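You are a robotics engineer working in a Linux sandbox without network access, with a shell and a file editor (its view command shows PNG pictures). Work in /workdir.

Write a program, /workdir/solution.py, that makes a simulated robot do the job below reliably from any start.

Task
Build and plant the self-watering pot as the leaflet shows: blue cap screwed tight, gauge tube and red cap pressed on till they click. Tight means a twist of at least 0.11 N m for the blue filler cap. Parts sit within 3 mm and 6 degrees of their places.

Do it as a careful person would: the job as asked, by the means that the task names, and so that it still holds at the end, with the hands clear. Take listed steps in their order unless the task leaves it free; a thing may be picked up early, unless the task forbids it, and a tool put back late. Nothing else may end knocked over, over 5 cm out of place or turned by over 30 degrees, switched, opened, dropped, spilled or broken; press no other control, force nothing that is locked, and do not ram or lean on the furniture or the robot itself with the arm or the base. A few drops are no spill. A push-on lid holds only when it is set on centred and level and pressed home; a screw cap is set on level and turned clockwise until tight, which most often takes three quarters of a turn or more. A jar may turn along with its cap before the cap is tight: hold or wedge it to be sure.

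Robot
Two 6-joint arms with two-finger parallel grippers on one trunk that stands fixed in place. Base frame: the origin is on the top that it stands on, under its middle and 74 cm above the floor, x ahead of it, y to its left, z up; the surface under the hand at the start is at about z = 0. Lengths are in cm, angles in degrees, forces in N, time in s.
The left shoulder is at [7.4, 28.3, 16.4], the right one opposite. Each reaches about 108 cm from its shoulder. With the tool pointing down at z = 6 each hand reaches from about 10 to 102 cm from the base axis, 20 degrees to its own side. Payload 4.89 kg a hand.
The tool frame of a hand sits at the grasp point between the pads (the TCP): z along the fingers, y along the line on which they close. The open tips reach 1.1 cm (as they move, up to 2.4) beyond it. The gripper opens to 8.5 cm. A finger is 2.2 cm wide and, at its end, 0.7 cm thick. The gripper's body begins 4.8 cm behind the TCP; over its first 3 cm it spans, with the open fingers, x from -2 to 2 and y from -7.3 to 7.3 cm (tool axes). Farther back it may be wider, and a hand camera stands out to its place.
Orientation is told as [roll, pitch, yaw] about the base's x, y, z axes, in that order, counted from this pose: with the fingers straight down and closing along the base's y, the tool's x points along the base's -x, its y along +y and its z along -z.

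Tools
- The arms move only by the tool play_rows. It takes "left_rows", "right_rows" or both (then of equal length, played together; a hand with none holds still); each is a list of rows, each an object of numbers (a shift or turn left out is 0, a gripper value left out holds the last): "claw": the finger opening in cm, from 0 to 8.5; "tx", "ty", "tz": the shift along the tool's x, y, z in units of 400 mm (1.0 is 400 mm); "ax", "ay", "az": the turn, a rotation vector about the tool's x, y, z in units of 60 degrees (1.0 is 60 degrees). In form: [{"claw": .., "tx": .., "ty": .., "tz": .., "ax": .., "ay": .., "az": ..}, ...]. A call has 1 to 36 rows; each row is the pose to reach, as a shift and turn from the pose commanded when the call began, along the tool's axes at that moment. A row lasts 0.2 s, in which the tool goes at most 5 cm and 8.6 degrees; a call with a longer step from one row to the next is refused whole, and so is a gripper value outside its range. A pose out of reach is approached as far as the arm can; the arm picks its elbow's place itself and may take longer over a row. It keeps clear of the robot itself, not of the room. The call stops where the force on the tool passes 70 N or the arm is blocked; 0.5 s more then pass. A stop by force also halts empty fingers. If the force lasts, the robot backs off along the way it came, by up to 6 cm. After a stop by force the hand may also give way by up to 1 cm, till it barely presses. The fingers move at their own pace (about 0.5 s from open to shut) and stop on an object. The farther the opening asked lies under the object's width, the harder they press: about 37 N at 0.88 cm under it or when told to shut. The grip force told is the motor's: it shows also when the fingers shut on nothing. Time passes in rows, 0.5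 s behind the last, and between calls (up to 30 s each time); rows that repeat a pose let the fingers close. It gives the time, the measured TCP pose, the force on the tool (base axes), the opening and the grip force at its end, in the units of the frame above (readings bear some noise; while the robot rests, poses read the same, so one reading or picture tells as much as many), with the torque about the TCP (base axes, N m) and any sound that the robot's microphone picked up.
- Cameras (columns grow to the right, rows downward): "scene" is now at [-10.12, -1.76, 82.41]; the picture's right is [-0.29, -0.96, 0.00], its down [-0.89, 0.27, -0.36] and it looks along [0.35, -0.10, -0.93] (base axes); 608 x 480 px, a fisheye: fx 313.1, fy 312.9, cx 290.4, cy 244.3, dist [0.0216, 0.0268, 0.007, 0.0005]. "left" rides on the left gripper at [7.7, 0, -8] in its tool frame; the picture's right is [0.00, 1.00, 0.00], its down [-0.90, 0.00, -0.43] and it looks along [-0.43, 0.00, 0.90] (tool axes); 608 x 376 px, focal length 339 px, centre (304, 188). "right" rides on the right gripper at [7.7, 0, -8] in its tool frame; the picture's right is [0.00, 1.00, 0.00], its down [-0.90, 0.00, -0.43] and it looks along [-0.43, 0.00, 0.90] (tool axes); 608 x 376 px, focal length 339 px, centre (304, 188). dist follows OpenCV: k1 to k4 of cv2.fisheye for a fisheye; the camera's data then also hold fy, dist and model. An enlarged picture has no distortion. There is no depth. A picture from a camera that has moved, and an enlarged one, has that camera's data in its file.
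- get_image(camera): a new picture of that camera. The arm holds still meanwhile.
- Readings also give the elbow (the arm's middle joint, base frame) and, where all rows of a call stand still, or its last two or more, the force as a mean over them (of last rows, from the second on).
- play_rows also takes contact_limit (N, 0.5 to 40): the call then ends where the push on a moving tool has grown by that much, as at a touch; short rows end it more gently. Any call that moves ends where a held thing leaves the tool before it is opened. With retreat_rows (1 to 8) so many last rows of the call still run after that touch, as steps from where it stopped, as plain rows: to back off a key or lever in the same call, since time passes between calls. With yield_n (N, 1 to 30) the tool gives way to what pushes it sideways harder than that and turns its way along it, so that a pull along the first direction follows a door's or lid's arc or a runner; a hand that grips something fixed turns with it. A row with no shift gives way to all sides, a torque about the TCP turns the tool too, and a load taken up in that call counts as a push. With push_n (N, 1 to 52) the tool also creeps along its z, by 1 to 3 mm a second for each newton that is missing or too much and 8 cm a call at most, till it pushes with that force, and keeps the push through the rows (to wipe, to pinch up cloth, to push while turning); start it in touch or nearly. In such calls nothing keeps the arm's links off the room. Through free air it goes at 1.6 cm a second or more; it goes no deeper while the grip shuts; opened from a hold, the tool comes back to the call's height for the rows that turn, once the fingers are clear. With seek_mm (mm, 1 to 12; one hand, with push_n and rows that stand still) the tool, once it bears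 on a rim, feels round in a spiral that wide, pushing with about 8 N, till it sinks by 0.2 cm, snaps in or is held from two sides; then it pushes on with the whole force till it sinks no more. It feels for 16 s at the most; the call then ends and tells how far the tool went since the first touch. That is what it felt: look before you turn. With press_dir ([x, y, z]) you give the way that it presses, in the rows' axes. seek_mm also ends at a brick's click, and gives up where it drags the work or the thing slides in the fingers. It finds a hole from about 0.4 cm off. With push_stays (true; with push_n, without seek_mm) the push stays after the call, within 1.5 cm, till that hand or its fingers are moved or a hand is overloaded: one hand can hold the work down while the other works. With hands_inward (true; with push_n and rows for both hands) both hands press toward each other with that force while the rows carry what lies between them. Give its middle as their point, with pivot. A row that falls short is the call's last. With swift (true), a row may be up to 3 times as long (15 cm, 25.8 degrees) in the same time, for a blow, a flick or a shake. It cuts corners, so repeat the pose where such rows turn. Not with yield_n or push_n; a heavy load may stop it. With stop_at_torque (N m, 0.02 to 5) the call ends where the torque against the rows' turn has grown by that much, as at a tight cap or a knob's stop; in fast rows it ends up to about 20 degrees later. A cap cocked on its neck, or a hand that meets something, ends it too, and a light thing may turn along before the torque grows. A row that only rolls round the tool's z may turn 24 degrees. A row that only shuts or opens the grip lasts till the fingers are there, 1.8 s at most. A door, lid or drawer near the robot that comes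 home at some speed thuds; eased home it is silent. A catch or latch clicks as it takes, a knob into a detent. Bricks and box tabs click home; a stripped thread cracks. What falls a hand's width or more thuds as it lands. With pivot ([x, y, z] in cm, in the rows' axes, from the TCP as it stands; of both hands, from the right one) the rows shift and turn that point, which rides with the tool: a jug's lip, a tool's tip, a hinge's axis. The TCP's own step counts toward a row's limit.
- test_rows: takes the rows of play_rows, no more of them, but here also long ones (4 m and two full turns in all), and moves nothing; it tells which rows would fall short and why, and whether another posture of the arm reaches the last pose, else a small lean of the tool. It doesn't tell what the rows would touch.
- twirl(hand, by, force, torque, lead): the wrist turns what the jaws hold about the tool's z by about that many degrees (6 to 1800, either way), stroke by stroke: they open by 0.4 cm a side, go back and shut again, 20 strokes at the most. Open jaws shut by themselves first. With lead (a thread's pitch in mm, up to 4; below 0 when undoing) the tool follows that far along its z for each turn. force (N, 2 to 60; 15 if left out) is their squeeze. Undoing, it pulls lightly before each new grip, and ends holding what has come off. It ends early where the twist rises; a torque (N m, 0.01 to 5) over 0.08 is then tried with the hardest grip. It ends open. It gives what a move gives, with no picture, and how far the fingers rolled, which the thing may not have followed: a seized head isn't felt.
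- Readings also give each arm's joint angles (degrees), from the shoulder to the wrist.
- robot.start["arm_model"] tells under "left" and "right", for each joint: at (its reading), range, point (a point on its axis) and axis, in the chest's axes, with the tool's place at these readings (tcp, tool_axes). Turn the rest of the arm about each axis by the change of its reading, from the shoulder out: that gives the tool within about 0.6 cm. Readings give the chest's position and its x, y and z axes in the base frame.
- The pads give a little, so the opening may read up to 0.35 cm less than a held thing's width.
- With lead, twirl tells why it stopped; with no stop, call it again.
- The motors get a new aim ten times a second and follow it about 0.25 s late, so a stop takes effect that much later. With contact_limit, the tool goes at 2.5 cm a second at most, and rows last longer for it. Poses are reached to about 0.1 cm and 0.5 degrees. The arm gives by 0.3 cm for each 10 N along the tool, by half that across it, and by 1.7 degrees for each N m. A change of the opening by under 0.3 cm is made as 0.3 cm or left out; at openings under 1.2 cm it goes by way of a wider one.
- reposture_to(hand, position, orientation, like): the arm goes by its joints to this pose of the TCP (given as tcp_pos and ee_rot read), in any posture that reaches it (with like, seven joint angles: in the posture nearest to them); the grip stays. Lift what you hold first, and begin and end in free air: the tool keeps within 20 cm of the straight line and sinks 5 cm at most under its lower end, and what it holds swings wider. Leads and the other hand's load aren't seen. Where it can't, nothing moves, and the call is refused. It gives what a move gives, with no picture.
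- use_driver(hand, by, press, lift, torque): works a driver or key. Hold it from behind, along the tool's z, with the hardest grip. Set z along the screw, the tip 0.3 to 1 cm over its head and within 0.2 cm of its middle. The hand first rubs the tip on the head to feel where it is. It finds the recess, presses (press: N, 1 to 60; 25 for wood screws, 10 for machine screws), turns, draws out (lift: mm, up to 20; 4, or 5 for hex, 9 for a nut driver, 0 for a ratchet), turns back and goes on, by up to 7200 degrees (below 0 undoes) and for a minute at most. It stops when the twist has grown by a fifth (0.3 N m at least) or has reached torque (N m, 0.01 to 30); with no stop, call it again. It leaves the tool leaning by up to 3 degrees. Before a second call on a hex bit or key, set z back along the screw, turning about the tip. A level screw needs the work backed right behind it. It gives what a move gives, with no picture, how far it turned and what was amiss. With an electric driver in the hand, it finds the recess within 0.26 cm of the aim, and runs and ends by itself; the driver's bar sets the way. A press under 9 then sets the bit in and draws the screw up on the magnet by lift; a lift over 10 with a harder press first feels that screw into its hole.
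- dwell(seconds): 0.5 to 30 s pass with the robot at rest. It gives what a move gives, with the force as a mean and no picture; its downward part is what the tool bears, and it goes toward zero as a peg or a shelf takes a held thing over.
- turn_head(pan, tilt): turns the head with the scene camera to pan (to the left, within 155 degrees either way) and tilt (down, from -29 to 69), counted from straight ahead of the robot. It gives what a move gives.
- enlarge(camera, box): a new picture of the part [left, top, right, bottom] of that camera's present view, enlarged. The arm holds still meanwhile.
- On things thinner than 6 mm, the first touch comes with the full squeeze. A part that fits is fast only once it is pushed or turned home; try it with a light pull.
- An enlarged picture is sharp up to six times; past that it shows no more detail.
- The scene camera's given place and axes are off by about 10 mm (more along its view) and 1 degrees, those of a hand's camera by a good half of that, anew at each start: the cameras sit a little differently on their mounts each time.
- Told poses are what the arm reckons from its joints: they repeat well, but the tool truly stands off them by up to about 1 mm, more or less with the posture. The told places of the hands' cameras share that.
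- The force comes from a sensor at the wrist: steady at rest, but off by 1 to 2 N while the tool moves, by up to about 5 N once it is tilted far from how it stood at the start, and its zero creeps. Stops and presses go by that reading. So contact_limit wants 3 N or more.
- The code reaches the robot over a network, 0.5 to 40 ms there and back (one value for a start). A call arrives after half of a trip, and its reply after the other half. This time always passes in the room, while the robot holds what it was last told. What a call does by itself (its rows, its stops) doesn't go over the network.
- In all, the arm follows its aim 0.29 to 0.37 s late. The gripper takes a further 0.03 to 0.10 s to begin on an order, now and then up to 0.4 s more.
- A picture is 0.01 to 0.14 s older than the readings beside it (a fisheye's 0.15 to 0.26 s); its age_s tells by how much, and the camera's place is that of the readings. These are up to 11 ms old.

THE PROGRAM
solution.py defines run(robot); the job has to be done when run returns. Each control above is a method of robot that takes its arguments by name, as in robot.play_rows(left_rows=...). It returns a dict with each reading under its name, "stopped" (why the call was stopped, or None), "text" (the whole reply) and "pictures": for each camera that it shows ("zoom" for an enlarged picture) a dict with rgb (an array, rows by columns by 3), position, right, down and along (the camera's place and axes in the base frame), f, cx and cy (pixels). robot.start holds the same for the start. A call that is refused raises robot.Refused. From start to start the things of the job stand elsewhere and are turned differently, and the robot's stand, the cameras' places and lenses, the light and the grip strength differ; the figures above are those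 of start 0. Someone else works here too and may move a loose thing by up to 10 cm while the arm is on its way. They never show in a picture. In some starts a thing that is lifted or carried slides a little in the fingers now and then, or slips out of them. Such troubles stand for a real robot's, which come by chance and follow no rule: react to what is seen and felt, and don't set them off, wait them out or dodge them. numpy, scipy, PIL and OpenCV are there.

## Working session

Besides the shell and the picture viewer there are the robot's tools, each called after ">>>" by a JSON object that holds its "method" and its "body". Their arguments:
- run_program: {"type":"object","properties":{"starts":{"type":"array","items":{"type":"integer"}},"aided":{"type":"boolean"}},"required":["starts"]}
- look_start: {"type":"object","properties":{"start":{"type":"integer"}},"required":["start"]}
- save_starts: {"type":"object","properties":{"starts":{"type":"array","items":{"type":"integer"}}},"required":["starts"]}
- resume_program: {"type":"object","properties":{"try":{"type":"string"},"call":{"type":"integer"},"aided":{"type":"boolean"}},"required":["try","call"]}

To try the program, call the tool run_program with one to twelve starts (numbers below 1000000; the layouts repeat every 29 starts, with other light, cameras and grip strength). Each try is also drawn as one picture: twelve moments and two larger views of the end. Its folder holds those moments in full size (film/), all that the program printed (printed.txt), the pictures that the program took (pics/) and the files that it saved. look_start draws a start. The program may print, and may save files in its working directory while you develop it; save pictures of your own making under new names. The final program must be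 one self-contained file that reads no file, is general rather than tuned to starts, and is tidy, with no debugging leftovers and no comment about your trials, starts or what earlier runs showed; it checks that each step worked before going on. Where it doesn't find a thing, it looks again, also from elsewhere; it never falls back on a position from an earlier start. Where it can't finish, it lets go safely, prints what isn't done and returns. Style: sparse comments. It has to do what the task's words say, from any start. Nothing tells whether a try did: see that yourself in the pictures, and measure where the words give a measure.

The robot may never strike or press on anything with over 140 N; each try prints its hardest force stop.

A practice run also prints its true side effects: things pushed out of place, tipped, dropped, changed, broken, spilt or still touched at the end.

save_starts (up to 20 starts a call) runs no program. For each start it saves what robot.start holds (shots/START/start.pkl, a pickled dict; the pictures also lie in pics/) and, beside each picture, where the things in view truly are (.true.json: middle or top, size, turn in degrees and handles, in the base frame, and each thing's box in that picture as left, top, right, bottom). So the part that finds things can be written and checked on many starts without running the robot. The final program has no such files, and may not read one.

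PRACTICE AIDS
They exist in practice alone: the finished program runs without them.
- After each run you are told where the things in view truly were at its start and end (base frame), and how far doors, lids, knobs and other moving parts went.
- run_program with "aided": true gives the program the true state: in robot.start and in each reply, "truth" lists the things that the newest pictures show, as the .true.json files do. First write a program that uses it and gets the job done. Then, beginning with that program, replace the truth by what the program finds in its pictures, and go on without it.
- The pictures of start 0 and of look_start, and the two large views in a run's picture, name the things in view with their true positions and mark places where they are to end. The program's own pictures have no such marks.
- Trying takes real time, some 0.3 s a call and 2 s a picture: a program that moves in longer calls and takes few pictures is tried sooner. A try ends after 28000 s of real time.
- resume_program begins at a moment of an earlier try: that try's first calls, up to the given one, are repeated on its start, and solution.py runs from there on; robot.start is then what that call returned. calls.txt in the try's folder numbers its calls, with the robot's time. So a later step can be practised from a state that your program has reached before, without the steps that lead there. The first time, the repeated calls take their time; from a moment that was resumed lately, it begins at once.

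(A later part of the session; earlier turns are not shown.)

```bash
cd /workdir && cat src/g_scene.py src/c_kit.py
```

```text
# ---------------------------------------------------------------- what stands where

@dataclass(eq=False)
class Part:
    """A piece of the kit.

    It goes on its base at seat, through mouth, and passes a narrow place at each height of entries; set on
    properly, it rests no higher than slack. The jaws take it across width, between the heights of zone, and must
    not reach below lowest when they seat it; where it lies in a tight spot, they take it endwise. tilts are the
    ways it can lie once it has fallen over.
    """
    name: str
    shape: Shape
    base: object = None
    mouth: Shape = None
    seat: tuple = (0, 0, 0)
    entries: tuple = ()
    slack: float = 0.25
    width: float = 0.0
    zone: tuple = (0, 0)
    lowest: float = 0.0
    axis: tuple = (0, 0, 0)
    tilts: tuple = ()
    keyed: bool = False
    holder: Shape = None
    pose: np.ndarray = None
    certainty: float = 0.0
    endwise: bool = False
    placed: bool = False
    fast: bool = False

    @property
    def home(self):
        return self.base.pose @ pose(self.seat)

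    @property
    def span(self):
        """The opening of the jaws on it."""
        return self.shape.cloud[:, 2].max() if self.endwise else self.width

    @property
    def marks(self):
        """Points along the top of the mouth."""
        marks = self.mouth.points[self.mouth.points[:, 2] > self.mouth.points[:, 2].max() - 0.25]
        return apply(self.base.pose, marks[::1 + len(marks) // 40])

    def near_home(self, T, height):
        away = T[:3, 3] - self.home[:3, 3]
        askew = angle(T[:3, 0], self.home[:3, 0]) if self.keyed else 0
        return np.hypot(*away[:2]) < 0.35 and abs(away[2]) < height and tilt_of(T) < 5.5 and askew < 5.5

    def ways(self):
        """Its next moves, best first: the tilt to set it aside at (None: onto its seat) and whether endwise."""
        tilt = tilt_of(self.pose)
        if tilt < 30:
            return [(None, False), (0, False)]
        sideways = [(side, endwise) for side in self.tilts[:1] for endwise in (False, True)]
        return [(0, False), *sideways] if tilt < 130 else sideways[:1]

    def spun(self, yaw):
        """A turn about the axis that the jaws close on."""
        return flat(*self.axis, yaw) @ inv(pose(self.axis))

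    def rest(self, tilt):
        """How it lies at this tilt on a level floor, with its middle over the origin."""
        R = turn((0, tilt, 0))
        return pose(-np.r_[(R @ self.shape.ball[0])[:2], (self.shape.cloud @ R[2]).min()], R)


class Scene:
    """The parts and the furniture, as far as they have been seen."""

    def __init__(self):
        wick_socket, float_socket, pot_collar, gauge_collar, filler_collar, filler_neck = (
            Shape([lathe], spacing=0.06) for lathe in [*TANK_SOCKETS, *DECK_COLLARS, FILLER_NECK])
        tank = self.tank = Part("tank", TANK, placed=True)
        wick = Part("wick", WICK, tank, wick_socket, (*POT_AT, 0.8), (0.9,),
                    width=1.0, zone=(0.15, 2.65), lowest=1.25, tilts=(90,), holder=HOLDERS[0])
        bob = Part("float", FLOAT, tank, float_socket, (*GAUGE_AT, 0.8), (1.0,),
                   width=0.33, zone=(2.6, 7.2), lowest=5.2, tilts=(92,), holder=HOLDERS[2])
        deck = self.deck = Part("deck", DECK, tank, TANK, (0, 0, DECK_TOP), (3.7, 1.0),
                                width=5.8, zone=(0, 1.1), lowest=0.2, axis=(*POT_AT, 0), keyed=True)
        strainer = Part("strainer", STRAINER, deck, filler_collar, (*FILLER_AT, -1.2), (2.4,),
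                        width=2.16, zone=(2.4, 3.3), lowest=2.55, tilts=(83, 180), holder=HOLDERS[1])
        blue = self.blue = Part("blue cap", BLUE_CAP, deck, filler_neck, (*FILLER_AT, 0.15), (1.95,), slack=1.3,
                                width=2.98, zone=(0, 2.14), lowest=0.7, tilts=(90, 180))
        tube = self.tube = Part("gauge tube", TUBE, deck, gauge_collar, (*GAUGE_AT, 0), (3.2, 0.95), slack=0.4,
                                width=1.84, zone=(0, 4.88), lowest=2.6, tilts=(90,), holder=HOLDERS[3])
        red = self.red = Part("red cap", RED_CAP, tube, TUBE, (0, 0, 4.2), (0.8,), slack=0.4,
                              width=2.44, zone=(0, 1.2), lowest=0.2, tilts=(90, 180))
        pot = Part("inner pot", POT, deck, pot_collar, (*POT_AT, -1.95), (3.1,),
                   width=5.6, zone=(3.1, 4.3), lowest=3.3, tilts=(79, 180))
        plant = Part("plant", PLANT, pot, POT, (0, 0, 0.5), (3.8,),
                     width=4.1, zone=(2.7, 4.85), lowest=4.0, tilts=(86, -86), keyed=True)
        self.parts = [wick, bob, deck, strainer, blue, tube, red, pot, plant]
        self.trays, self.holders = [], []

    @property
    def back(self):
        """Where the leaflet's foot stands, just behind the trays."""
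        return max([T[0, 3] + 15.5 for T in self.trays], default=45)

    def things(self, *but, near=None):
        """Shapes and poses of what can hide or obstruct something."""
        things = self.holders + [(p.shape, p.pose) for p in [self.tank, *self.parts] if p.pose is not None and p not in but]
        return [(shape, T) for shape, T in things if near is None or gap(T, near) < shape.ball[1] + 14]

    def floor(self, X):
        """The height of the table, a tray or the tank's inside under each point."""
        floors = [(T, (14.4, 12.4), TRAY_FLOOR) for T in self.trays]
        if self.tank.pose is not None:
            floors.append((self.tank.pose, (8.2, 4.95), DECK_TOP if self.deck.placed else TANK_FLOOR))
        height = np.zeros(np.shape(X)[:-1])
        for T, half, z in floors:
            height = np.where((np.abs(apply(inv(T), X)[..., :2]) < half).all(-1), z, height)
        return height

    def headroom(self, X):
        """The least height of points over the floor and over the leaflet, which leans back."""
        return float((X[..., 2] - np.maximum(self.floor(X), (X[..., 0] - self.back) * 1.4)).min())

    def skyline(self, *but):
        """The highest points of all things."""
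        things = self.things(*but) + [(TRAY, T) for T in self.trays]
        return tops(np.vstack([apply(T, shape.cloud) for shape, T in things]))

    def free_spot(self, arm, part):
        """A place on a tray with much room around it, well within this arm's reach."""
        grid = np.array([(x, y, 0) for x in range(-10, 11, 2) for y in range(-8, 9, 2)])
        spots = np.vstack([apply(T, grid) for T in self.trays or [flat(32, 28 * arm.side, 0)]])
        skyline = self.skyline(part)[::5]
        away = np.linalg.norm(spots[:, None, :2] - skyline[:, :2], axis=2)
        room = np.minimum((away - 0.7 * skyline[:, 2]).min(1), away.min(1) - part.shape.ball[1])
        stretch = np.abs(np.linalg.norm(spots[:, :2] - arm.base, axis=1) - 34)
        best = spots[(np.minimum(room, 6) - 0.25 * stretch).argmax()]
        return flat(*best[:2], float(self.floor(best)))

    def assembly(self):
        """The tank and the opaque parts on it as one shape."""
        placed = [(part.shape, apply(inv(self.tank.pose), part.pose[:3, 3]))
                  for part in [self.tank, *self.parts] if part.placed and not part.shape.clear]
        return Shape([(*(centre + at[:2]), outline + (0, at[2])) for shape, at in placed for centre, outline in shape.lathes],
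                     [at + box for shape, at in placed for box in shape.boxes],
                     [at + line for shape, at in placed for line in shape.lines], spacing=0.25)

    def shift_assembly(self, motion):
        for part in [self.tank, *self.parts]:
            if part.placed:
                part.pose = level(motion @ part.pose)


def tops(X):
    X = X[np.argsort(-X[:, 2])]
    return X[np.unique(np.rint(X[:, 0] / 0.15) * 1e4 + np.rint(X[:, 1] / 0.15), return_index=True)[1]]


# ---------------------------------------------------------------- choosing a grasp

YAWS, MOST_LEAN = range(0, 360, 15), 66
PAD_POINTS = ((0, 0), (0.5, 0), (-0.5, 0), (0, 0.4), (0, 0.8), (0.8, 0), (-0.8, 0))


def hand_corners(boxes):
    return np.vstack([corners_of(box) * (1, side, 1) for box in boxes for side in (1, -1)])


def pad_corners(width):
    return np.array([(x, 0, tip_depth(width) - back) for x in (-1.1, 1.1) for back in (0, 3.8)])


def grasps(part, tilts, seating):
    """Poses of the tool in the part's axes that suit these tilts of it, each with a cost for how poorly it holds."""
    tip, found = tip_depth(part.span), []
    if part.endwise:
        R = turn((90, 0, 0))
        return [(abs(x), pose(part.span / 2 * UP - R @ (x, 0, tip - back), R))
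                for x in (0, 0.5, -0.5, 0.9, -0.9) for back in (0.3, 0.7) if part.span < 6]
    line = np.outer(np.arange(*part.zone, 0.02), UP)
    for lean in range(-176, 181, 8):
        R = turn((0, lean, 0)) @ FINGERS_DOWN
        for x, back in PAD_POINTS if all(abs(abs(lean) - tilt) < MOST_LEAN for tilt in tilts) else ():
            point = np.array([x, 0, tip - back])
            least = part.lowest - ((pad_corners(part.width) - point) @ R[2]).min()
            for height in least + np.array([0, 0.3, 0.7]) if seating else np.arange(part.zone[0], part.zone[1] + 0.3, 0.35):
                G = pose(height * UP - R @ point, R)
                touch = apply(inv(G), line)
                bite = np.minimum(1.0 - np.abs(touch[:, 0]), 1.87 - np.abs(touch[:, 2] - tip + 1.9))
                length = 0.02 * (bite > 0).sum()
                if length > 0.4 and bite.max() > 0.2 and (lean % 180 or not back):
                    found.append((seating * abs(lean) / 25 + 0.8 / length + abs(x), shifted(G, part.axis)))
    return sorted(found, key=lambda grasp: grasp[0])


class Site:
    """The room around a part at one pose, for a hand that comes from above."""
    turns_along = True

    def __init__(self, scene, part, T):
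        self.scene, self.part, self.pose = scene, part, T
        own = part.shape.cloud[np.hypot(*(part.shape.cloud - part.axis)[:, :2].T) > part.width / 2 + 0.03]
        X = np.vstack([scene.skyline(part), tops(apply(T, own[:len(own) * self.turns_along]))])
        self.cloud = X[np.hypot(*(X - apply(T, part.axis))[:, :2].T) < 22]

    def room(self, tool, spare=0.8):
        """How near the hand comes to anything while it closes from so much wider than the part."""
        both = np.array([hand_boxes(self.part.span), hand_boxes(min(8.5, self.part.span + spare))])
        boxes = np.stack([both[:, :, 0].min(0), both[:, :, 1].max(0)], 1)
        outline = apply(tool, hand_corners(boxes))
        bottom, room = outline[:, 2].min(), min(1.0, 3 * self.scene.headroom(outline))
        if room <= 0:
            return 0.0
        X = self.cloud[self.cloud[:, 2] > bottom - 0.4]
        X = np.vstack([X, *(X[X[:, 2] - down > bottom] - down * UP for down in (0.7, 1.5, 3, 5))])
        X = apply(inv(tool), X)
        X[:, 1] = np.abs(X[:, 1])
        for lo, hi in boxes:
            near = X[((X > lo - 1) & (X < hi + 1)).all(1)]
            outside = np.maximum(np.maximum(lo - near, near - hi), 0) * (1, 1, 3)
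            room = min(room, np.linalg.norm(outside, axis=1).min(initial=1.0))
        return room

    def cost(self, arm, tool):
        lean, far = angle(tool[:3, 2], -UP), arm.wrist(tool)[0]
        if lean > MOST_LEAN + 4 or far < WRIST_RADIUS + min(2, lean / 8) or abs(arm.twist(tool)) > 160:
            return np.inf
        room = self.room(tool)
        if room < 0.08:
            return np.inf
        failed = sum(gap(tool, T) < 1.5 and angle(tool[:3, 0], T[:3, 0]) < 40 for T in arm.failed)
        return 0.3 / room - 0.3 + (lean / 45) ** 2 + (arm.twist(tool) / 200) ** 2 + 3 * failed

    def tools(self, G):
        """The tool's poses for a grasp, spun round the part."""
        return [self.pose @ self.part.spun(yaw) @ G for yaw in YAWS]

    def costs(self, arm, G):
        return np.array([self.cost(arm, tool) for tool in self.tools(G)])

    def best(self, arm, G):
        """The tool's best pose for a part that is held by G, or None."""
        tools, costs = self.tools(G), self.costs(arm, G)
        return next((tools[i] for i in costs.argsort()[:6] if costs[i] < np.inf and arm.reaches(tools[i])), None)


class Seat(Site):
    """The room around a part's place in the assembly."""

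    def __init__(self, scene, part):
        super().__init__(scene, part, part.home)

    def cost(self, arm, tool):
        """Adds a cost for how little of the mouth the camera sees with the part held over it."""
        cost = super().cost(arm, tool)
        if cost == np.inf:
            return cost
        rise, marks = (self.part.entries[0] + 2) * UP, self.part.marks
        camera = shifted(tool, rise) @ arm.mount
        ahead = apply(inv(camera), marks)
        seen = (np.abs(ahead[:, :2]) < ahead[:, 2:] * (0.85, 0.52)).all(1)
        for shape, T in [*self.scene.things(self.part, near=self.pose), (self.part.shape, shifted(self.pose, rise))]:
            seen[seen] = ~shape.hides(apply(inv(T), marks[seen]), apply(inv(T), camera[:3, 3]))
        return cost + 0.3 / (seen.mean() + 0.08) - 0.3

    def best(self, arm, G):
        if apply(G, pad_corners(self.part.width))[:, 2].min() < self.part.lowest - 0.2:
            return None
        if self.part.keyed:
            return self.pose @ G if arm.reaches(self.pose @ G) else None
        return super().best(arm, G)


class Clearing(Site):
    """A free place to set a part down at a tilt, turned any way."""
    turns_along = False

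    def __init__(self, scene, part, arm, tilt):
        self.spot = scene.free_spot(arm, part)
        super().__init__(scene, part, self.spot @ part.rest(tilt))

    def tools(self, G):
        steepest = inv(self.spot) @ self.pose @ self.part.spun(heading(-self.pose[2]) - heading(G[:3, 2])) @ G
        return [self.spot @ flat(0, 0, 0, yaw) @ steepest for yaw in YAWS]

    def costs(self, arm, G):
        """Prefers to lay a part down so that a slanting hand can stand it up from there."""
        costs = super().costs(arm, G)
        slanting = pose(self.part.zone[1] * UP, turn((0, 48, 0)) @ FINGERS_DOWN) @ pose((0, 0, -3.2))
        return costs if tilt_of(self.pose) < 30 else costs + np.minimum(super().costs(arm, slanting), 5)


def choose_grasp(arm, source, target):
    """The tool's pose in the part's axes that serves best to take it from source to target, or None."""
    part, seating, options = source.part, isinstance(target, Seat), []
    for poor, G in grasps(part, (tilt_of(source.pose), tilt_of(target.pose)), seating):
        if len(options) >= 45 or len(options) >= 9 and poor > min(cost for cost, _ in options):
            break
        costs = source.costs(arm, G)
        if np.isfinite(costs.min()):
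            there = target.costs(arm, G)
            costs += there if seating and part.keyed else there.min()
            options += [(poor + costs[i], part.spun(YAWS[i]) @ G) for i in costs.argsort()[:3] if costs[i] < np.inf]
    for _, G in sorted(options, key=lambda option: option[0]):
        if arm.reaches(source.pose @ G) and target.best(arm, G) is not None:
            return G
    return None


# ---------------------------------------------------------------- the kit

def turned(outline, **more):
    return Shape([(0, 0, outline)], **more)


def rectangle(x, y, z):
    corners = [(x, y, z), (-x, y, z), (-x, -y, z), (x, -y, z)]
    return list(zip(corners, corners[1:] + corners[:1]))


def walls(outer, inner, top):
    (X, Y), (x, y) = outer, inner
    return [((-X, -Y, 0), (X, -y, top)), ((-X, y, 0), (X, Y, top)), ((-X, -Y, 0), (-x, Y, top)), ((x, -Y, 0), (X, Y, top))]


def leaf(stalk, tip, half):
    stalk, rib = np.array(stalk), np.subtract(tip, stalk)
    rim = [(0, 0.3), (0.1, 0.77), (0.3, 1), (0.5, 0.98), (0.75, 0.71), (1, 0)]
    sides = [[stalk + t * rib + w * s * unit(np.cross(rib, UP)) for t, w in rim] for s in (half, -half)]
    return [(stalk + 0.1 * rib, tip)] + [piece for side in sides for piece in zip(side, side[1:])]


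WHITE, YELLOW, GREY, BLACK = (0, -0.02, 5.4), (0.2, -0.8, 4.9), (-0.03, 0.04, 4.6), (0, 0, 4.2)
GREEN, BLUE, RED = (-0.4, -0.46, 4.75), (-0.36, 0.48, 4.6), (0.9, -0.1, 4.6)
WOOD, LEAF = (0.22, -0.38, 5.0), (-0.1, -0.18, 4.2)

TANK_RIM, TANK_FLOOR, DECK_TOP, TRAY_FLOOR = 5.6, 0.8, 5.1, 0.4
POT_AT, GAUGE_AT, FILLER_AT = (-4.0, 0.0), (2.0, 2.8), (5.2, -2.0)
TANK_SOCKETS = [(*POT_AT, [(0.95, 0.8), (0.95, 1.7), (0.69, 1.7), (0.55, 1.52), (0.55, 0.8)]),
                (*GAUGE_AT, [(1.29, 0.8), (1.29, 1.8), (1.02, 1.8), (0.89, 1.55), (0.89, 0.8)])]
TANK_WALLS = (walls((8.5, 5.25), (7.9, 4.65), 5.4) + walls((8.5, 5.25), (8.1, 4.85), TANK_RIM)
              + [((x - 0.5, y - 0.5, 0), (x + 0.5, y + 0.5, 4.5)) for (x, y, _), _ in rectangle(7.4, 4.15, 0)])
TANK_LINES = (rectangle(8.5, 5.25, TANK_RIM) + rectangle(8.1, 4.85, TANK_RIM) + rectangle(7.9, 4.65, 5.4)
              + [(a, (*a[:2], 0.4)) for a, _ in rectangle(8.5, 5.25, TANK_RIM)])
DECK_COLLARS = [(*POT_AT, [(2.9, 0), (2.9, 1.1), (2.66, 1.1), (2.54, 0.98), (2.54, -0.5)]),
                (*GAUGE_AT, [(0.63, 0), (0.63, 0.8), (0.5, 0.95), (0.36, 0.95), (0.36, -0.5)]),
                (*FILLER_AT, [(1.13, 0), (1.13, 1.2), (0.86, 1.2), (0.76, 1.1), (0.76, -0.5)])]
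FILLER_NECK = (*FILLER_AT, [(1.13, 0), (1.13, 1.2), (1.08, 1.2), (1.08, 2.1), (0.62, 2.1), (0.62, 0)])
DECK_PLATE = [((-7.8, -4.55, -0.5), (7.8, 4.55, 0))]
LEAVES = [((0, -0.05, 7.41), (-0.63, -3.52, 6.14), 1.12), ((0, -0.1, 8.17), (0.7, 4.14, 6.59), 1.4)]

TANK = Shape(TANK_SOCKETS, TANK_WALLS, TANK_LINES, spacing=0.25)
SOCKETS = Shape(TANK_SOCKETS, TANK_WALLS)
DECK = Shape(DECK_COLLARS, DECK_PLATE, rectangle(7.8, 4.55, 0) + rectangle(7.8, 4.55, -0.5), spacing=0.25,
             paint=(GREY, -0.5, 1.2))
COLLARS = Shape(DECK_COLLARS, DECK_PLATE)
WICK = turned([(0, 0), (0.41, 0), (0.5, 0.13), (0.5, 2.67), (0.41, 2.8), (0, 2.8)], spacing=0.07, paint=(WHITE, 0, 2.8))
FLOAT = turned([(0, 0), (0.7, 0), (0.8, 0.15), (0.8, 2.25), (0.71, 2.4), (0.165, 2.4), (0.165, 7.2), (0.08, 7.5), (0, 7.5)],
               paint=(YELLOW, 0, 2.4))
STRAINER = turned([(0, 0), (0.62, 0), (0.7, 0.1), (0.7, 2.4), (1.08, 2.4), (1.08, 3.3), (0.62, 3.3), (0.62, 2.4), (0, 2.4)],
                  paint=(GREEN, 2.5, 3.3))
BLUE_CAP = turned([(1.17, 0), (1.49, 0), (1.49, 2.14), (1.35, 2.3), (0, 2.3), (0, 2.05), (1.17, 2.05)], paint=(BLUE, 0, 2.3))
TUBE = turned([(0.92, 0), (0.92, 4.88), (0.84, 5.0), (0.67, 5.0), (0.67, 0)], clear=True,
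              rings=[(0, 0, 0.92, 2.97), (0, 0, 0.92, 3.79)])
RED_CAP = turned([(0.95, 0), (1.22, 0), (1.22, 1.2), (1.05, 1.4), (0, 1.4), (0, 0.8), (0.95, 0.8)], paint=(RED, 0, 1.4))
POT = turned([(0.56, 0), (2.1, 0), (2.47, 3.1), (2.8, 3.1), (2.8, 4.3), (2.26, 4.3), (2.15, 4.2), (1.82, 0.5), (0.56, 0.5)],
             spacing=0.2, paint=(BLACK, 0, 4.3))
PLANT = turned([(0, 0), (1.71, 0), (2.05, 2.7), (2.05, 4.85), (1.9, 5.05), (0, 5.05)], spacing=0.2, paint=(LEAF, 5.2, 9),
               lines=[line for blade in LEAVES for line in leaf(*blade)],
               skin=[between(*line, 0.2) for stalk, tip, half in LEAVES for share in (0.25, 0.5, 0.75)
                     for line in leaf(stalk, tip, share * half)[1:]])
TRAY = Shape(lines=rectangle(14.5, 12.5, 1.6) + rectangle(14.2, 12.2, 1.6), spacing=0.3)
HOLDERS = [turned([(bore + 0.62, 0), (bore + 0.62, h), (bore + 0.1, h), (bore, h - 0.1), (bore, 0)], paint=(WOOD, h, h))
           for bore, h in ((0.58, 0.9), (0.78, 1.0), (0.88, 1.0), (0.98, 1.2))]
TABLE = np.array([(8.0, -62.0), (66.0, 62.0)])
```

```bash
cd /workdir && cat src/a_head.py src/b_shape.py src/d_view.py
```

```text
"""Builds and plants the self-watering pot. Lengths are in cm, angles in degrees, poses are 4x4 matrices."""
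import re
from copy import copy
from dataclasses import dataclass
from functools import cached_property
from itertools import product

import cv2
import numpy as np
from scipy.ndimage import gaussian_filter1d
from scipy.optimize import least_squares
from scipy.spatial.transform import Rotation

UP = np.array([0.0, 0.0, 1.0])
FINGERS_DOWN = np.diag([-1.0, 1.0, -1.0])
TIGHT = 0.2  # N m on the filler cap: the 0.11 asked for, with a margin for the wrist sensor


class Trouble(Exception):
    """A step did not work out."""


# ---------------------------------------------------------------- poses

def pose(p=(0, 0, 0), R=None):
    T = np.eye(4)
    T[:3, 3] = p
    if R is not None:
        T[:3, :3] = R
    return T


def turn(vector):
    return Rotation.from_rotvec(vector, degrees=True).as_matrix()


def turn_vector(R):
    return Rotation.from_matrix(R).as_rotvec(degrees=True)


def flat(x, y, z, yaw=0.0):
    return pose((x, y, z), turn(yaw * UP))


def apply(T, X):
    return np.asarray(X, float) @ T[:3, :3].T + T[:3, 3]


def inv(T):
    return pose(-T[:3, :3].T @ T[:3, 3], T[:3, :3].T)


def shifted(T, by):
    return pose(T[:3, 3] + by, T[:3, :3])


def nudged(T, d):
    return pose(T[:3, 3] + d[:3], turn(d[3:]) @ T[:3, :3])


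def unit(v):
    v = np.asarray(v, float)
    return v / np.maximum(np.linalg.norm(v, axis=-1, keepdims=True), 1e-9)


def angle(a, b):
    return float(np.degrees(np.arccos(np.clip(unit(a) @ unit(b), -1, 1))))


def swing(a, b):
    """The shortest turn that takes direction a to direction b."""
    return turn(unit(np.cross(a, b)) * angle(a, b))


def heading(v):
    return float(np.degrees(np.arctan2(v[1], v[0])))


def tilt_of(T):
    return angle(T[:3, 2], UP)


def wrap(a):
    return (a + 180) % 360 - 180


def gap(A, B):
    return float(np.linalg.norm(A[:3, 3] - B[:3, 3]))


def turn_gap(A, B):
    return float(np.linalg.norm(turn_vector(A[:3, :3].T @ B[:3, :3])))


# ---------------------------------------------------------------- shapes

class Shape:
    """Turned bodies (x, y, outline of (r, z) from the foot outward and up) and boxes, with their visible edges.

    paint is the colour (see tint) that the shape has between two heights.
    """
    CELL = 0.02

    def __init__(self, lathes=(), boxes=(), lines=(), rings=(), skin=(), spacing=0.1, clear=False, paint=None):
        self.lathes = [(np.array([x, y]), np.array(outline, float)) for x, y, outline in lathes]
        self.boxes = [(np.array(lo, float), np.array(hi, float)) for lo, hi in boxes]
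        self.lines, self.skin, self.spacing, self.clear, self.paint = lines, skin, spacing, clear, paint
        creases = [(*centre, *b) for centre, outline in self.lathes
                   for a, b, c in zip(np.roll(outline, 1, 0), outline, np.roll(outline, -1, 0))
                   if b[0] > 0.05 and angle(b - a, c - b) > 20]
        parts = [self.circle(*c) for c in [*creases, *rings]] + [self.line(a, b) for a, b in lines]
        self.points, self.tangents = (np.vstack([p[i] for p in parts] or [np.zeros((0, 3))]) for i in (0, 1))
        self.sections = [self.section(outline) for _, outline in self.lathes]

    def circle(self, x, y, r, z):
        a = np.linspace(0, 2 * np.pi, int(np.clip(6.3 * r / self.spacing, 8, 90)), endpoint=False)
        return np.c_[x + r * np.cos(a), y + r * np.sin(a), 0 * a + z], np.c_[-np.sin(a), np.cos(a), 0 * a]

    def line(self, a, b):
        a, b = np.array(a, float), np.array(b, float)
        n = max(1, int(np.linalg.norm(b - a) / self.spacing))
        return a + np.outer((np.arange(n) + 0.5) / n, b - a), np.tile(unit(b - a), (n, 1))

    def section(self, outline):
        cells = np.round((outline + (0, 0.2 - outline[:, 1].min())) / self.CELL).astype(np.int32)
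        grid = np.zeros(cells.max(0)[::-1] + 10, np.uint8)
        cv2.fillPoly(grid, [cells], 1)
        return cv2.erode(grid, np.ones((3, 3), np.uint8)) > 0

    @cached_property
    def cloud(self):
        """Points all over the surface."""
        parts = [self.points, *self.skin]
        for centre, outline in self.lathes:
            for a, b in zip(outline, np.roll(outline, -1, 0)):
                parts += [self.circle(*centre, r, z)[0] for r, z in between(a, b, 0.2) if r > 0.05]
        for lo, hi in self.boxes:
            grid = np.stack(np.meshgrid(*(between(a, b, 0.25) for a, b in zip(lo, hi))), -1).reshape(-1, 3)
            parts.append(grid[((grid == lo) | (grid == hi)).any(1) & ~self.contains(grid)])
        return np.vstack(parts)

    @cached_property
    def ball(self):
        """The middle and the radius of a ball around the shape."""
        middle = (self.cloud.min(0) + self.cloud.max(0)) / 2
        return middle, float(np.linalg.norm(self.cloud - middle, axis=1).max())

    def painted(self, eye, count=200):
        """Points of the painted part that can be seen from eye."""
        X = self.cloud[(self.cloud[:, 2] >= self.paint[1]) & (self.cloud[:, 2] <= self.paint[2])]
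        X = np.random.default_rng(0).permutation(X)[:3 * count]
        return X[~self.hides(X, eye)][:count]

    def edges(self, eye):
        """Points and directions of the creases and of the outline seen from eye."""
        parts = [(self.points, self.tangents)]
        for centre, outline in self.lathes:
            away = eye[:2] - centre
            for (r0, z0), (r1, z1) in zip(outline, outline[1:]):
                if z1 - z0 < 0.25 or r0 < 0.05:
                    continue
                c = (r0 + (r1 - r0) / (z1 - z0) * (eye[2] - z0)) / max(np.hypot(*away), 1e-6)
                for a in np.arctan2(away[1], away[0]) + np.arccos(c) * np.array([1, -1]) if abs(c) < 1 else ():
                    out = np.array([np.cos(a), np.sin(a)])
                    parts.append(self.line((*(centre + r0 * out), z0), (*(centre + r1 * out), z1)))
        return np.vstack([p[0] for p in parts]), np.vstack([p[1] for p in parts])

    def contains(self, X):
        inside = np.zeros(X.shape[:-1], bool)
        for (centre, outline), grid in zip(self.lathes, self.sections):
            r = np.hypot(X[..., 0] - centre[0], X[..., 1] - centre[1]) / self.CELL + 0.5
            z = (X[..., 2] + 0.2 - outline[:, 1].min()) / self.CELL + 0.5
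            near = (r < grid.shape[1]) & (z >= 0) & (z < grid.shape[0])
            inside[near] |= grid[z[near].astype(int), r[near].astype(int)]
        for lo, hi in self.boxes:
            within = True
            for i in range(3):
                within = within & (X[..., i] > lo[i] + 0.03) & (X[..., i] < hi[i] - 0.03)
            inside |= within
        return inside

    def hides(self, X, eye):
        steps = np.r_[np.arange(0.06, 1.5, 0.07), np.arange(1.5, 6, 0.14), np.arange(6, 18, 0.3)]
        return self.contains((X[:, None] + unit(eye - X)[:, None] * steps[:, None]).astype(np.float32)).any(1)


def between(a, b, step):
    return np.linspace(a, b, int(np.linalg.norm(np.subtract(b, a)) / step) + 2)


def corners_of(box):
    return np.array(list(product(*np.transpose(box))))


def tip_depth(width):
    """How far the finger tips reach beyond the TCP at this opening."""
    return float(np.sqrt(5.75 ** 2 - (width / 2 - 0.55) ** 2) - 3.3)


def hand_boxes(width):
    """The half of the hand at positive y, from the pad to the wrist, as corners in the tool's axes."""
    y, tip = width / 2, tip_depth(width)
    return np.array([((-1.1, y, tip - 3.8), (1.1, y + 0.75, tip)),
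                     ((-0.8, y + 0.7, tip - 4.2), (0.8, y + 1.35, tip - 0.65)),
                     ((-1.5, y + 0.2, tip - 5), (1.5, y + 1.7, tip - 3.7)),
                     ((-1.9, 0.7 * y, -9.5), (1.9, y + 3.4, tip - 4.2)),
                     ((-1.9, y, -9.5), (1.9, min(7.5, y + 4.7), tip - 5.2)),
                     ((-1.9, 0, -10), (1.9, 7.5, -4.8)),
                     ((-5.6, 0, -16), (3.9, 3.9, -8.2)),
                     ((3.8, 0, -12.6), (10, 1.5, -8)),
                     ((-8, 0, -30), (8, 8, -16))])


def fingers(width):
    boxes = hand_boxes(width)[:5] + np.array([[-0.08], [0.08]])
    return Shape(boxes=[*boxes, *np.sort(boxes * (1, -1, 1), axis=1)])


# ---------------------------------------------------------------- pictures

class View:
    """One picture of a hand's camera with the pose that the tool had."""

    def __init__(self, picture, tool, mount, blockers=()):
        self.rgb, self.tool, self.pose, self.blockers = picture["rgb"], tool, tool @ mount, list(blockers)
        self.f, self.centre = picture["f"], np.array([picture["cx"], picture["cy"]]) - 0.5
        self.size = np.array(self.rgb.shape[1::-1])
        self.slopes = {}

    def project(self, X):
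        c = apply(inv(self.pose), X)
        return self.centre + self.f * c[..., :2] / np.maximum(c[..., 2:], 1e-3)

    def ray(self, uv):
        d = (np.asarray(uv, float) - self.centre) / self.f
        return unit(np.concatenate([d, np.ones_like(d[..., :1])], -1)) @ self.pose[:3, :3].T

    def on_plane(self, uv, z):
        d, start = self.ray(uv), self.pose[:3, 3]
        return start + d * (z - start[2]) / np.minimum(d[..., 2:], -1e-3)

    def shows(self, X, others=(), margin=4):
        uv = self.project(X)
        seen = ((uv > margin) & (uv < self.size - 1 - margin)).all(-1)
        for shape, T in [*others, *((shape, self.tool @ held) for shape, held in self.blockers)]:
            seen[seen] = ~shape.hides(apply(inv(T), X[seen]), apply(inv(T), self.pose[:3, 3]))
        return seen

    def painted(self, shape, T, others=()):
        """How well the picture has the shape's colour where the shape would show, from 0 to 1."""
        X = apply(T, shape.painted(apply(inv(T), self.pose[:3, 3]))) if shape.paint else np.zeros((0, 3))
        X = X[self.shows(X, others)]
        return float(likeness(sample(self.rgb, self.project(X)[None]), shape.paint[0]).mean()) if len(X) else 1.0

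    def slope(self, blur):
        """Image gradients, scaled so that a sharp step reads as its relative contrast."""
        blur = round(1.4 ** round(np.log(blur) / np.log(1.4)), 2)
        if blur not in self.slopes:
            smooth = cv2.GaussianBlur(np.log(self.rgb.astype(np.float32) + 30), (0, 0), blur)
            gain = 2.5 * np.hypot(blur, 0.9) / 8
            self.slopes[blur] = [cv2.Sobel(smooth, -1, i, 1 - i, scale=gain) for i in (1, 0)]
        return self.slopes[blur]


def sample(image, uv):
    uv = uv.astype(np.float32)
    return cv2.remap(image, uv[..., 0], uv[..., 1], cv2.INTER_LINEAR, borderMode=cv2.BORDER_REPLICATE)


def tint(rgb):
    """Redness and blueness against green, and brightness, all on a log scale."""
    r, g, b = np.moveaxis(np.log(rgb.astype(np.float32) + 12), -1, 0)
    return np.stack([r - g, b - g, (r + g + b) / 3], -1)


def likeness(rgb, colour):
    spread = 0.1 + 0.22 * np.hypot(*colour[:2])
    return np.exp(-0.5 * (((tint(rgb) - colour) / (spread, spread, 0.55)) ** 2).sum(-1)).astype(np.float32)


class Probe:
    """The picture's edges that lie across a shape's edges, within reach of where the shape is thought to be."""
    HALF = 24

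    def __init__(self, view, shape, T, reach, others=()):
        camera = view.pose[:3, 3]
        local, along = shape.edges(apply(inv(T), camera))
        X, along = apply(T, local), along @ T[:3, :3].T
        seen = view.shows(X, [*others, *[(shape, T)] * (not shape.clear)]) & (np.abs((unit(X - camera) * along).sum(1)) < 0.97)
        self.view, self.local, self.points = view, local[seen], X[seen]
        X, along = X[seen], along[seen]
        self.across = unit(np.cross(X - camera, along))
        self.pixel = float(np.linalg.norm(apply(T, shape.points.mean(0)) - camera) / view.f)
        self.step = max(reach / self.HALF, 0.4 * self.pixel)
        self.strength = self.offset = np.zeros((len(X), 2 * self.HALF + 1))
        if len(X):
            self.scan(view, X, along)

    def scan(self, view, X, along):
        offsets = np.arange(-self.HALF, self.HALF + 1) * self.step
        uv = view.project(X[:, None] + self.across[:, None] * offsets[:, None])
        t = unit(view.project(X + 0.01 * along) - view.project(X))[:, None].astype(np.float32)
        gx, gy = (sample(g, uv) for g in view.slope(max(1.0, 0.8 * self.step / self.pixel)))
        normal = np.linalg.norm(gx * t[..., 1:] - gy * t[..., :1], axis=-1)
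        tangent = np.linalg.norm(gx * t[..., :1] + gy * t[..., 1:], axis=-1)
        before, after = np.roll(normal, 1, 1), np.roll(normal, -1, 1)
        peak = (normal > before) & (normal >= after) & ((uv > 2) & (uv < view.size - 3)).all(-1)
        peak[:, [0, -1]] = False
        clean = np.maximum(normal - 1.5 * tangent, 0)
        self.strength = peak * clean ** 2 / (clean ** 2 + 0.07 ** 2)
        self.offset = offsets + self.step * 0.5 * (before - after) / np.minimum(before - 2 * normal + after, -1e-9)

    def lever(self, origin):
        """How a shift and a turn about origin move each edge across itself."""
        return np.c_[self.across, np.radians(np.cross(self.points - origin, self.across))]

    def nearest(self, expected, width):
        """The best edge near each expected offset, and the trust in it."""
        trust = self.strength * np.exp(-0.5 * ((self.offset - expected[:, None]) / width) ** 2)
        best = trust.argmax(1)[:, None]
        return np.take_along_axis(self.offset, best, 1)[:, 0], np.take_along_axis(trust, best, 1)[:, 0]

    def merit(self, expected, width):
        cells = max(width / self.step, 0.7)
        field = np.minimum(gaussian_filter1d(self.strength, cells, 1, mode="constant") * cells * 2.5, 1)
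        field = np.pad(field - 0.5 * field.mean(1, keepdims=True), ((0, 0), (1, 1)))
        index = np.clip(np.rint(expected / self.step).astype(int) + self.HALF + 1, 0, field.shape[1] - 1)
        return np.take_along_axis(field, index, 1).sum(0)


def settle(probes, levers, leeway, pull, widths):
    """Least squares on the nearest edges; leeway is each unknown's spread about pull."""
    d = np.zeros(len(leeway))
    for width in widths:
        H, g = np.eye(len(d)), pull / np.maximum(leeway, 1e-9)
        for probe, J in zip(probes, levers):
            spread = max(width, 0.9 * probe.pixel)
            offset, trust = probe.nearest(J @ d, spread)
            weighted = (J * leeway).T * trust / (3 * spread) ** 2
            H, g = H + weighted @ (J * leeway), g + weighted @ offset
        d = np.linalg.solve(H, g) * leeway
    return d


def hunt(probes, levers, leeway, reach):
    """Random search for the shift and turn that lay the most edges on edges."""
    random = np.random.default_rng(0)
    best, spread = np.zeros((1, len(leeway))), 1.0
    for width, count in ((reach / 10, 2500), (reach / 16, 1000), (reach / 24, 1000)):
        tries = best[random.integers(len(best), size=count)] + spread * random.normal(size=(count, len(leeway)))
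        tries = np.vstack([best, tries]) * (leeway > 0)
        merit = sum(p.merit(J @ (tries * leeway).T, width) for p, J in zip(probes, levers))
        merit = merit / max(1, sum(len(J) for J in levers)) - 0.003 * (tries ** 2).sum(1)
        best, spread = tries[np.argsort(-merit)[:25]], spread * 0.3
    return best[0] * leeway


def fit(shape, T, views, leeway, reach=0.5, others=(), pivot=(0, 0, 0), axes=np.eye(3)):
    """The pose near T that suits the views, and the share of edges found there.

    leeway is the expected error of T: three shifts along these axes and three turns about them at pivot.
    """
    leeway, total = np.array(leeway, float), np.zeros(6)
    T = T @ pose(pivot)
    axes = np.kron(np.eye(2), axes)
    for i, span in enumerate([reach] * (reach > 0.15) + [min(reach, 0.25), 0.1]):
        probes = [Probe(view, shape, T @ inv(pose(pivot)), span, others) for view in views]
        levers = [p.lever(T[:3, 3]) @ axes for p in probes]
        if i == 0 and reach > 0.15:
            d = hunt(probes, levers, leeway, span)
        else:
            d = settle(probes, levers, leeway, -total, span * np.array([0.3, 0.25, 0.2, 0.15, 0.15, 0.15]))
        T, total = nudged(T, axes @ d), total + d
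    found = [p.nearest(J @ d, max(0.025, 1.2 * p.pixel))[1] for p, J in zip(probes, levers)]
    count = sum(map(len, found))
    return T @ inv(pose(pivot)), float(sum(map(np.sum, found)) / max(count, 40))
```

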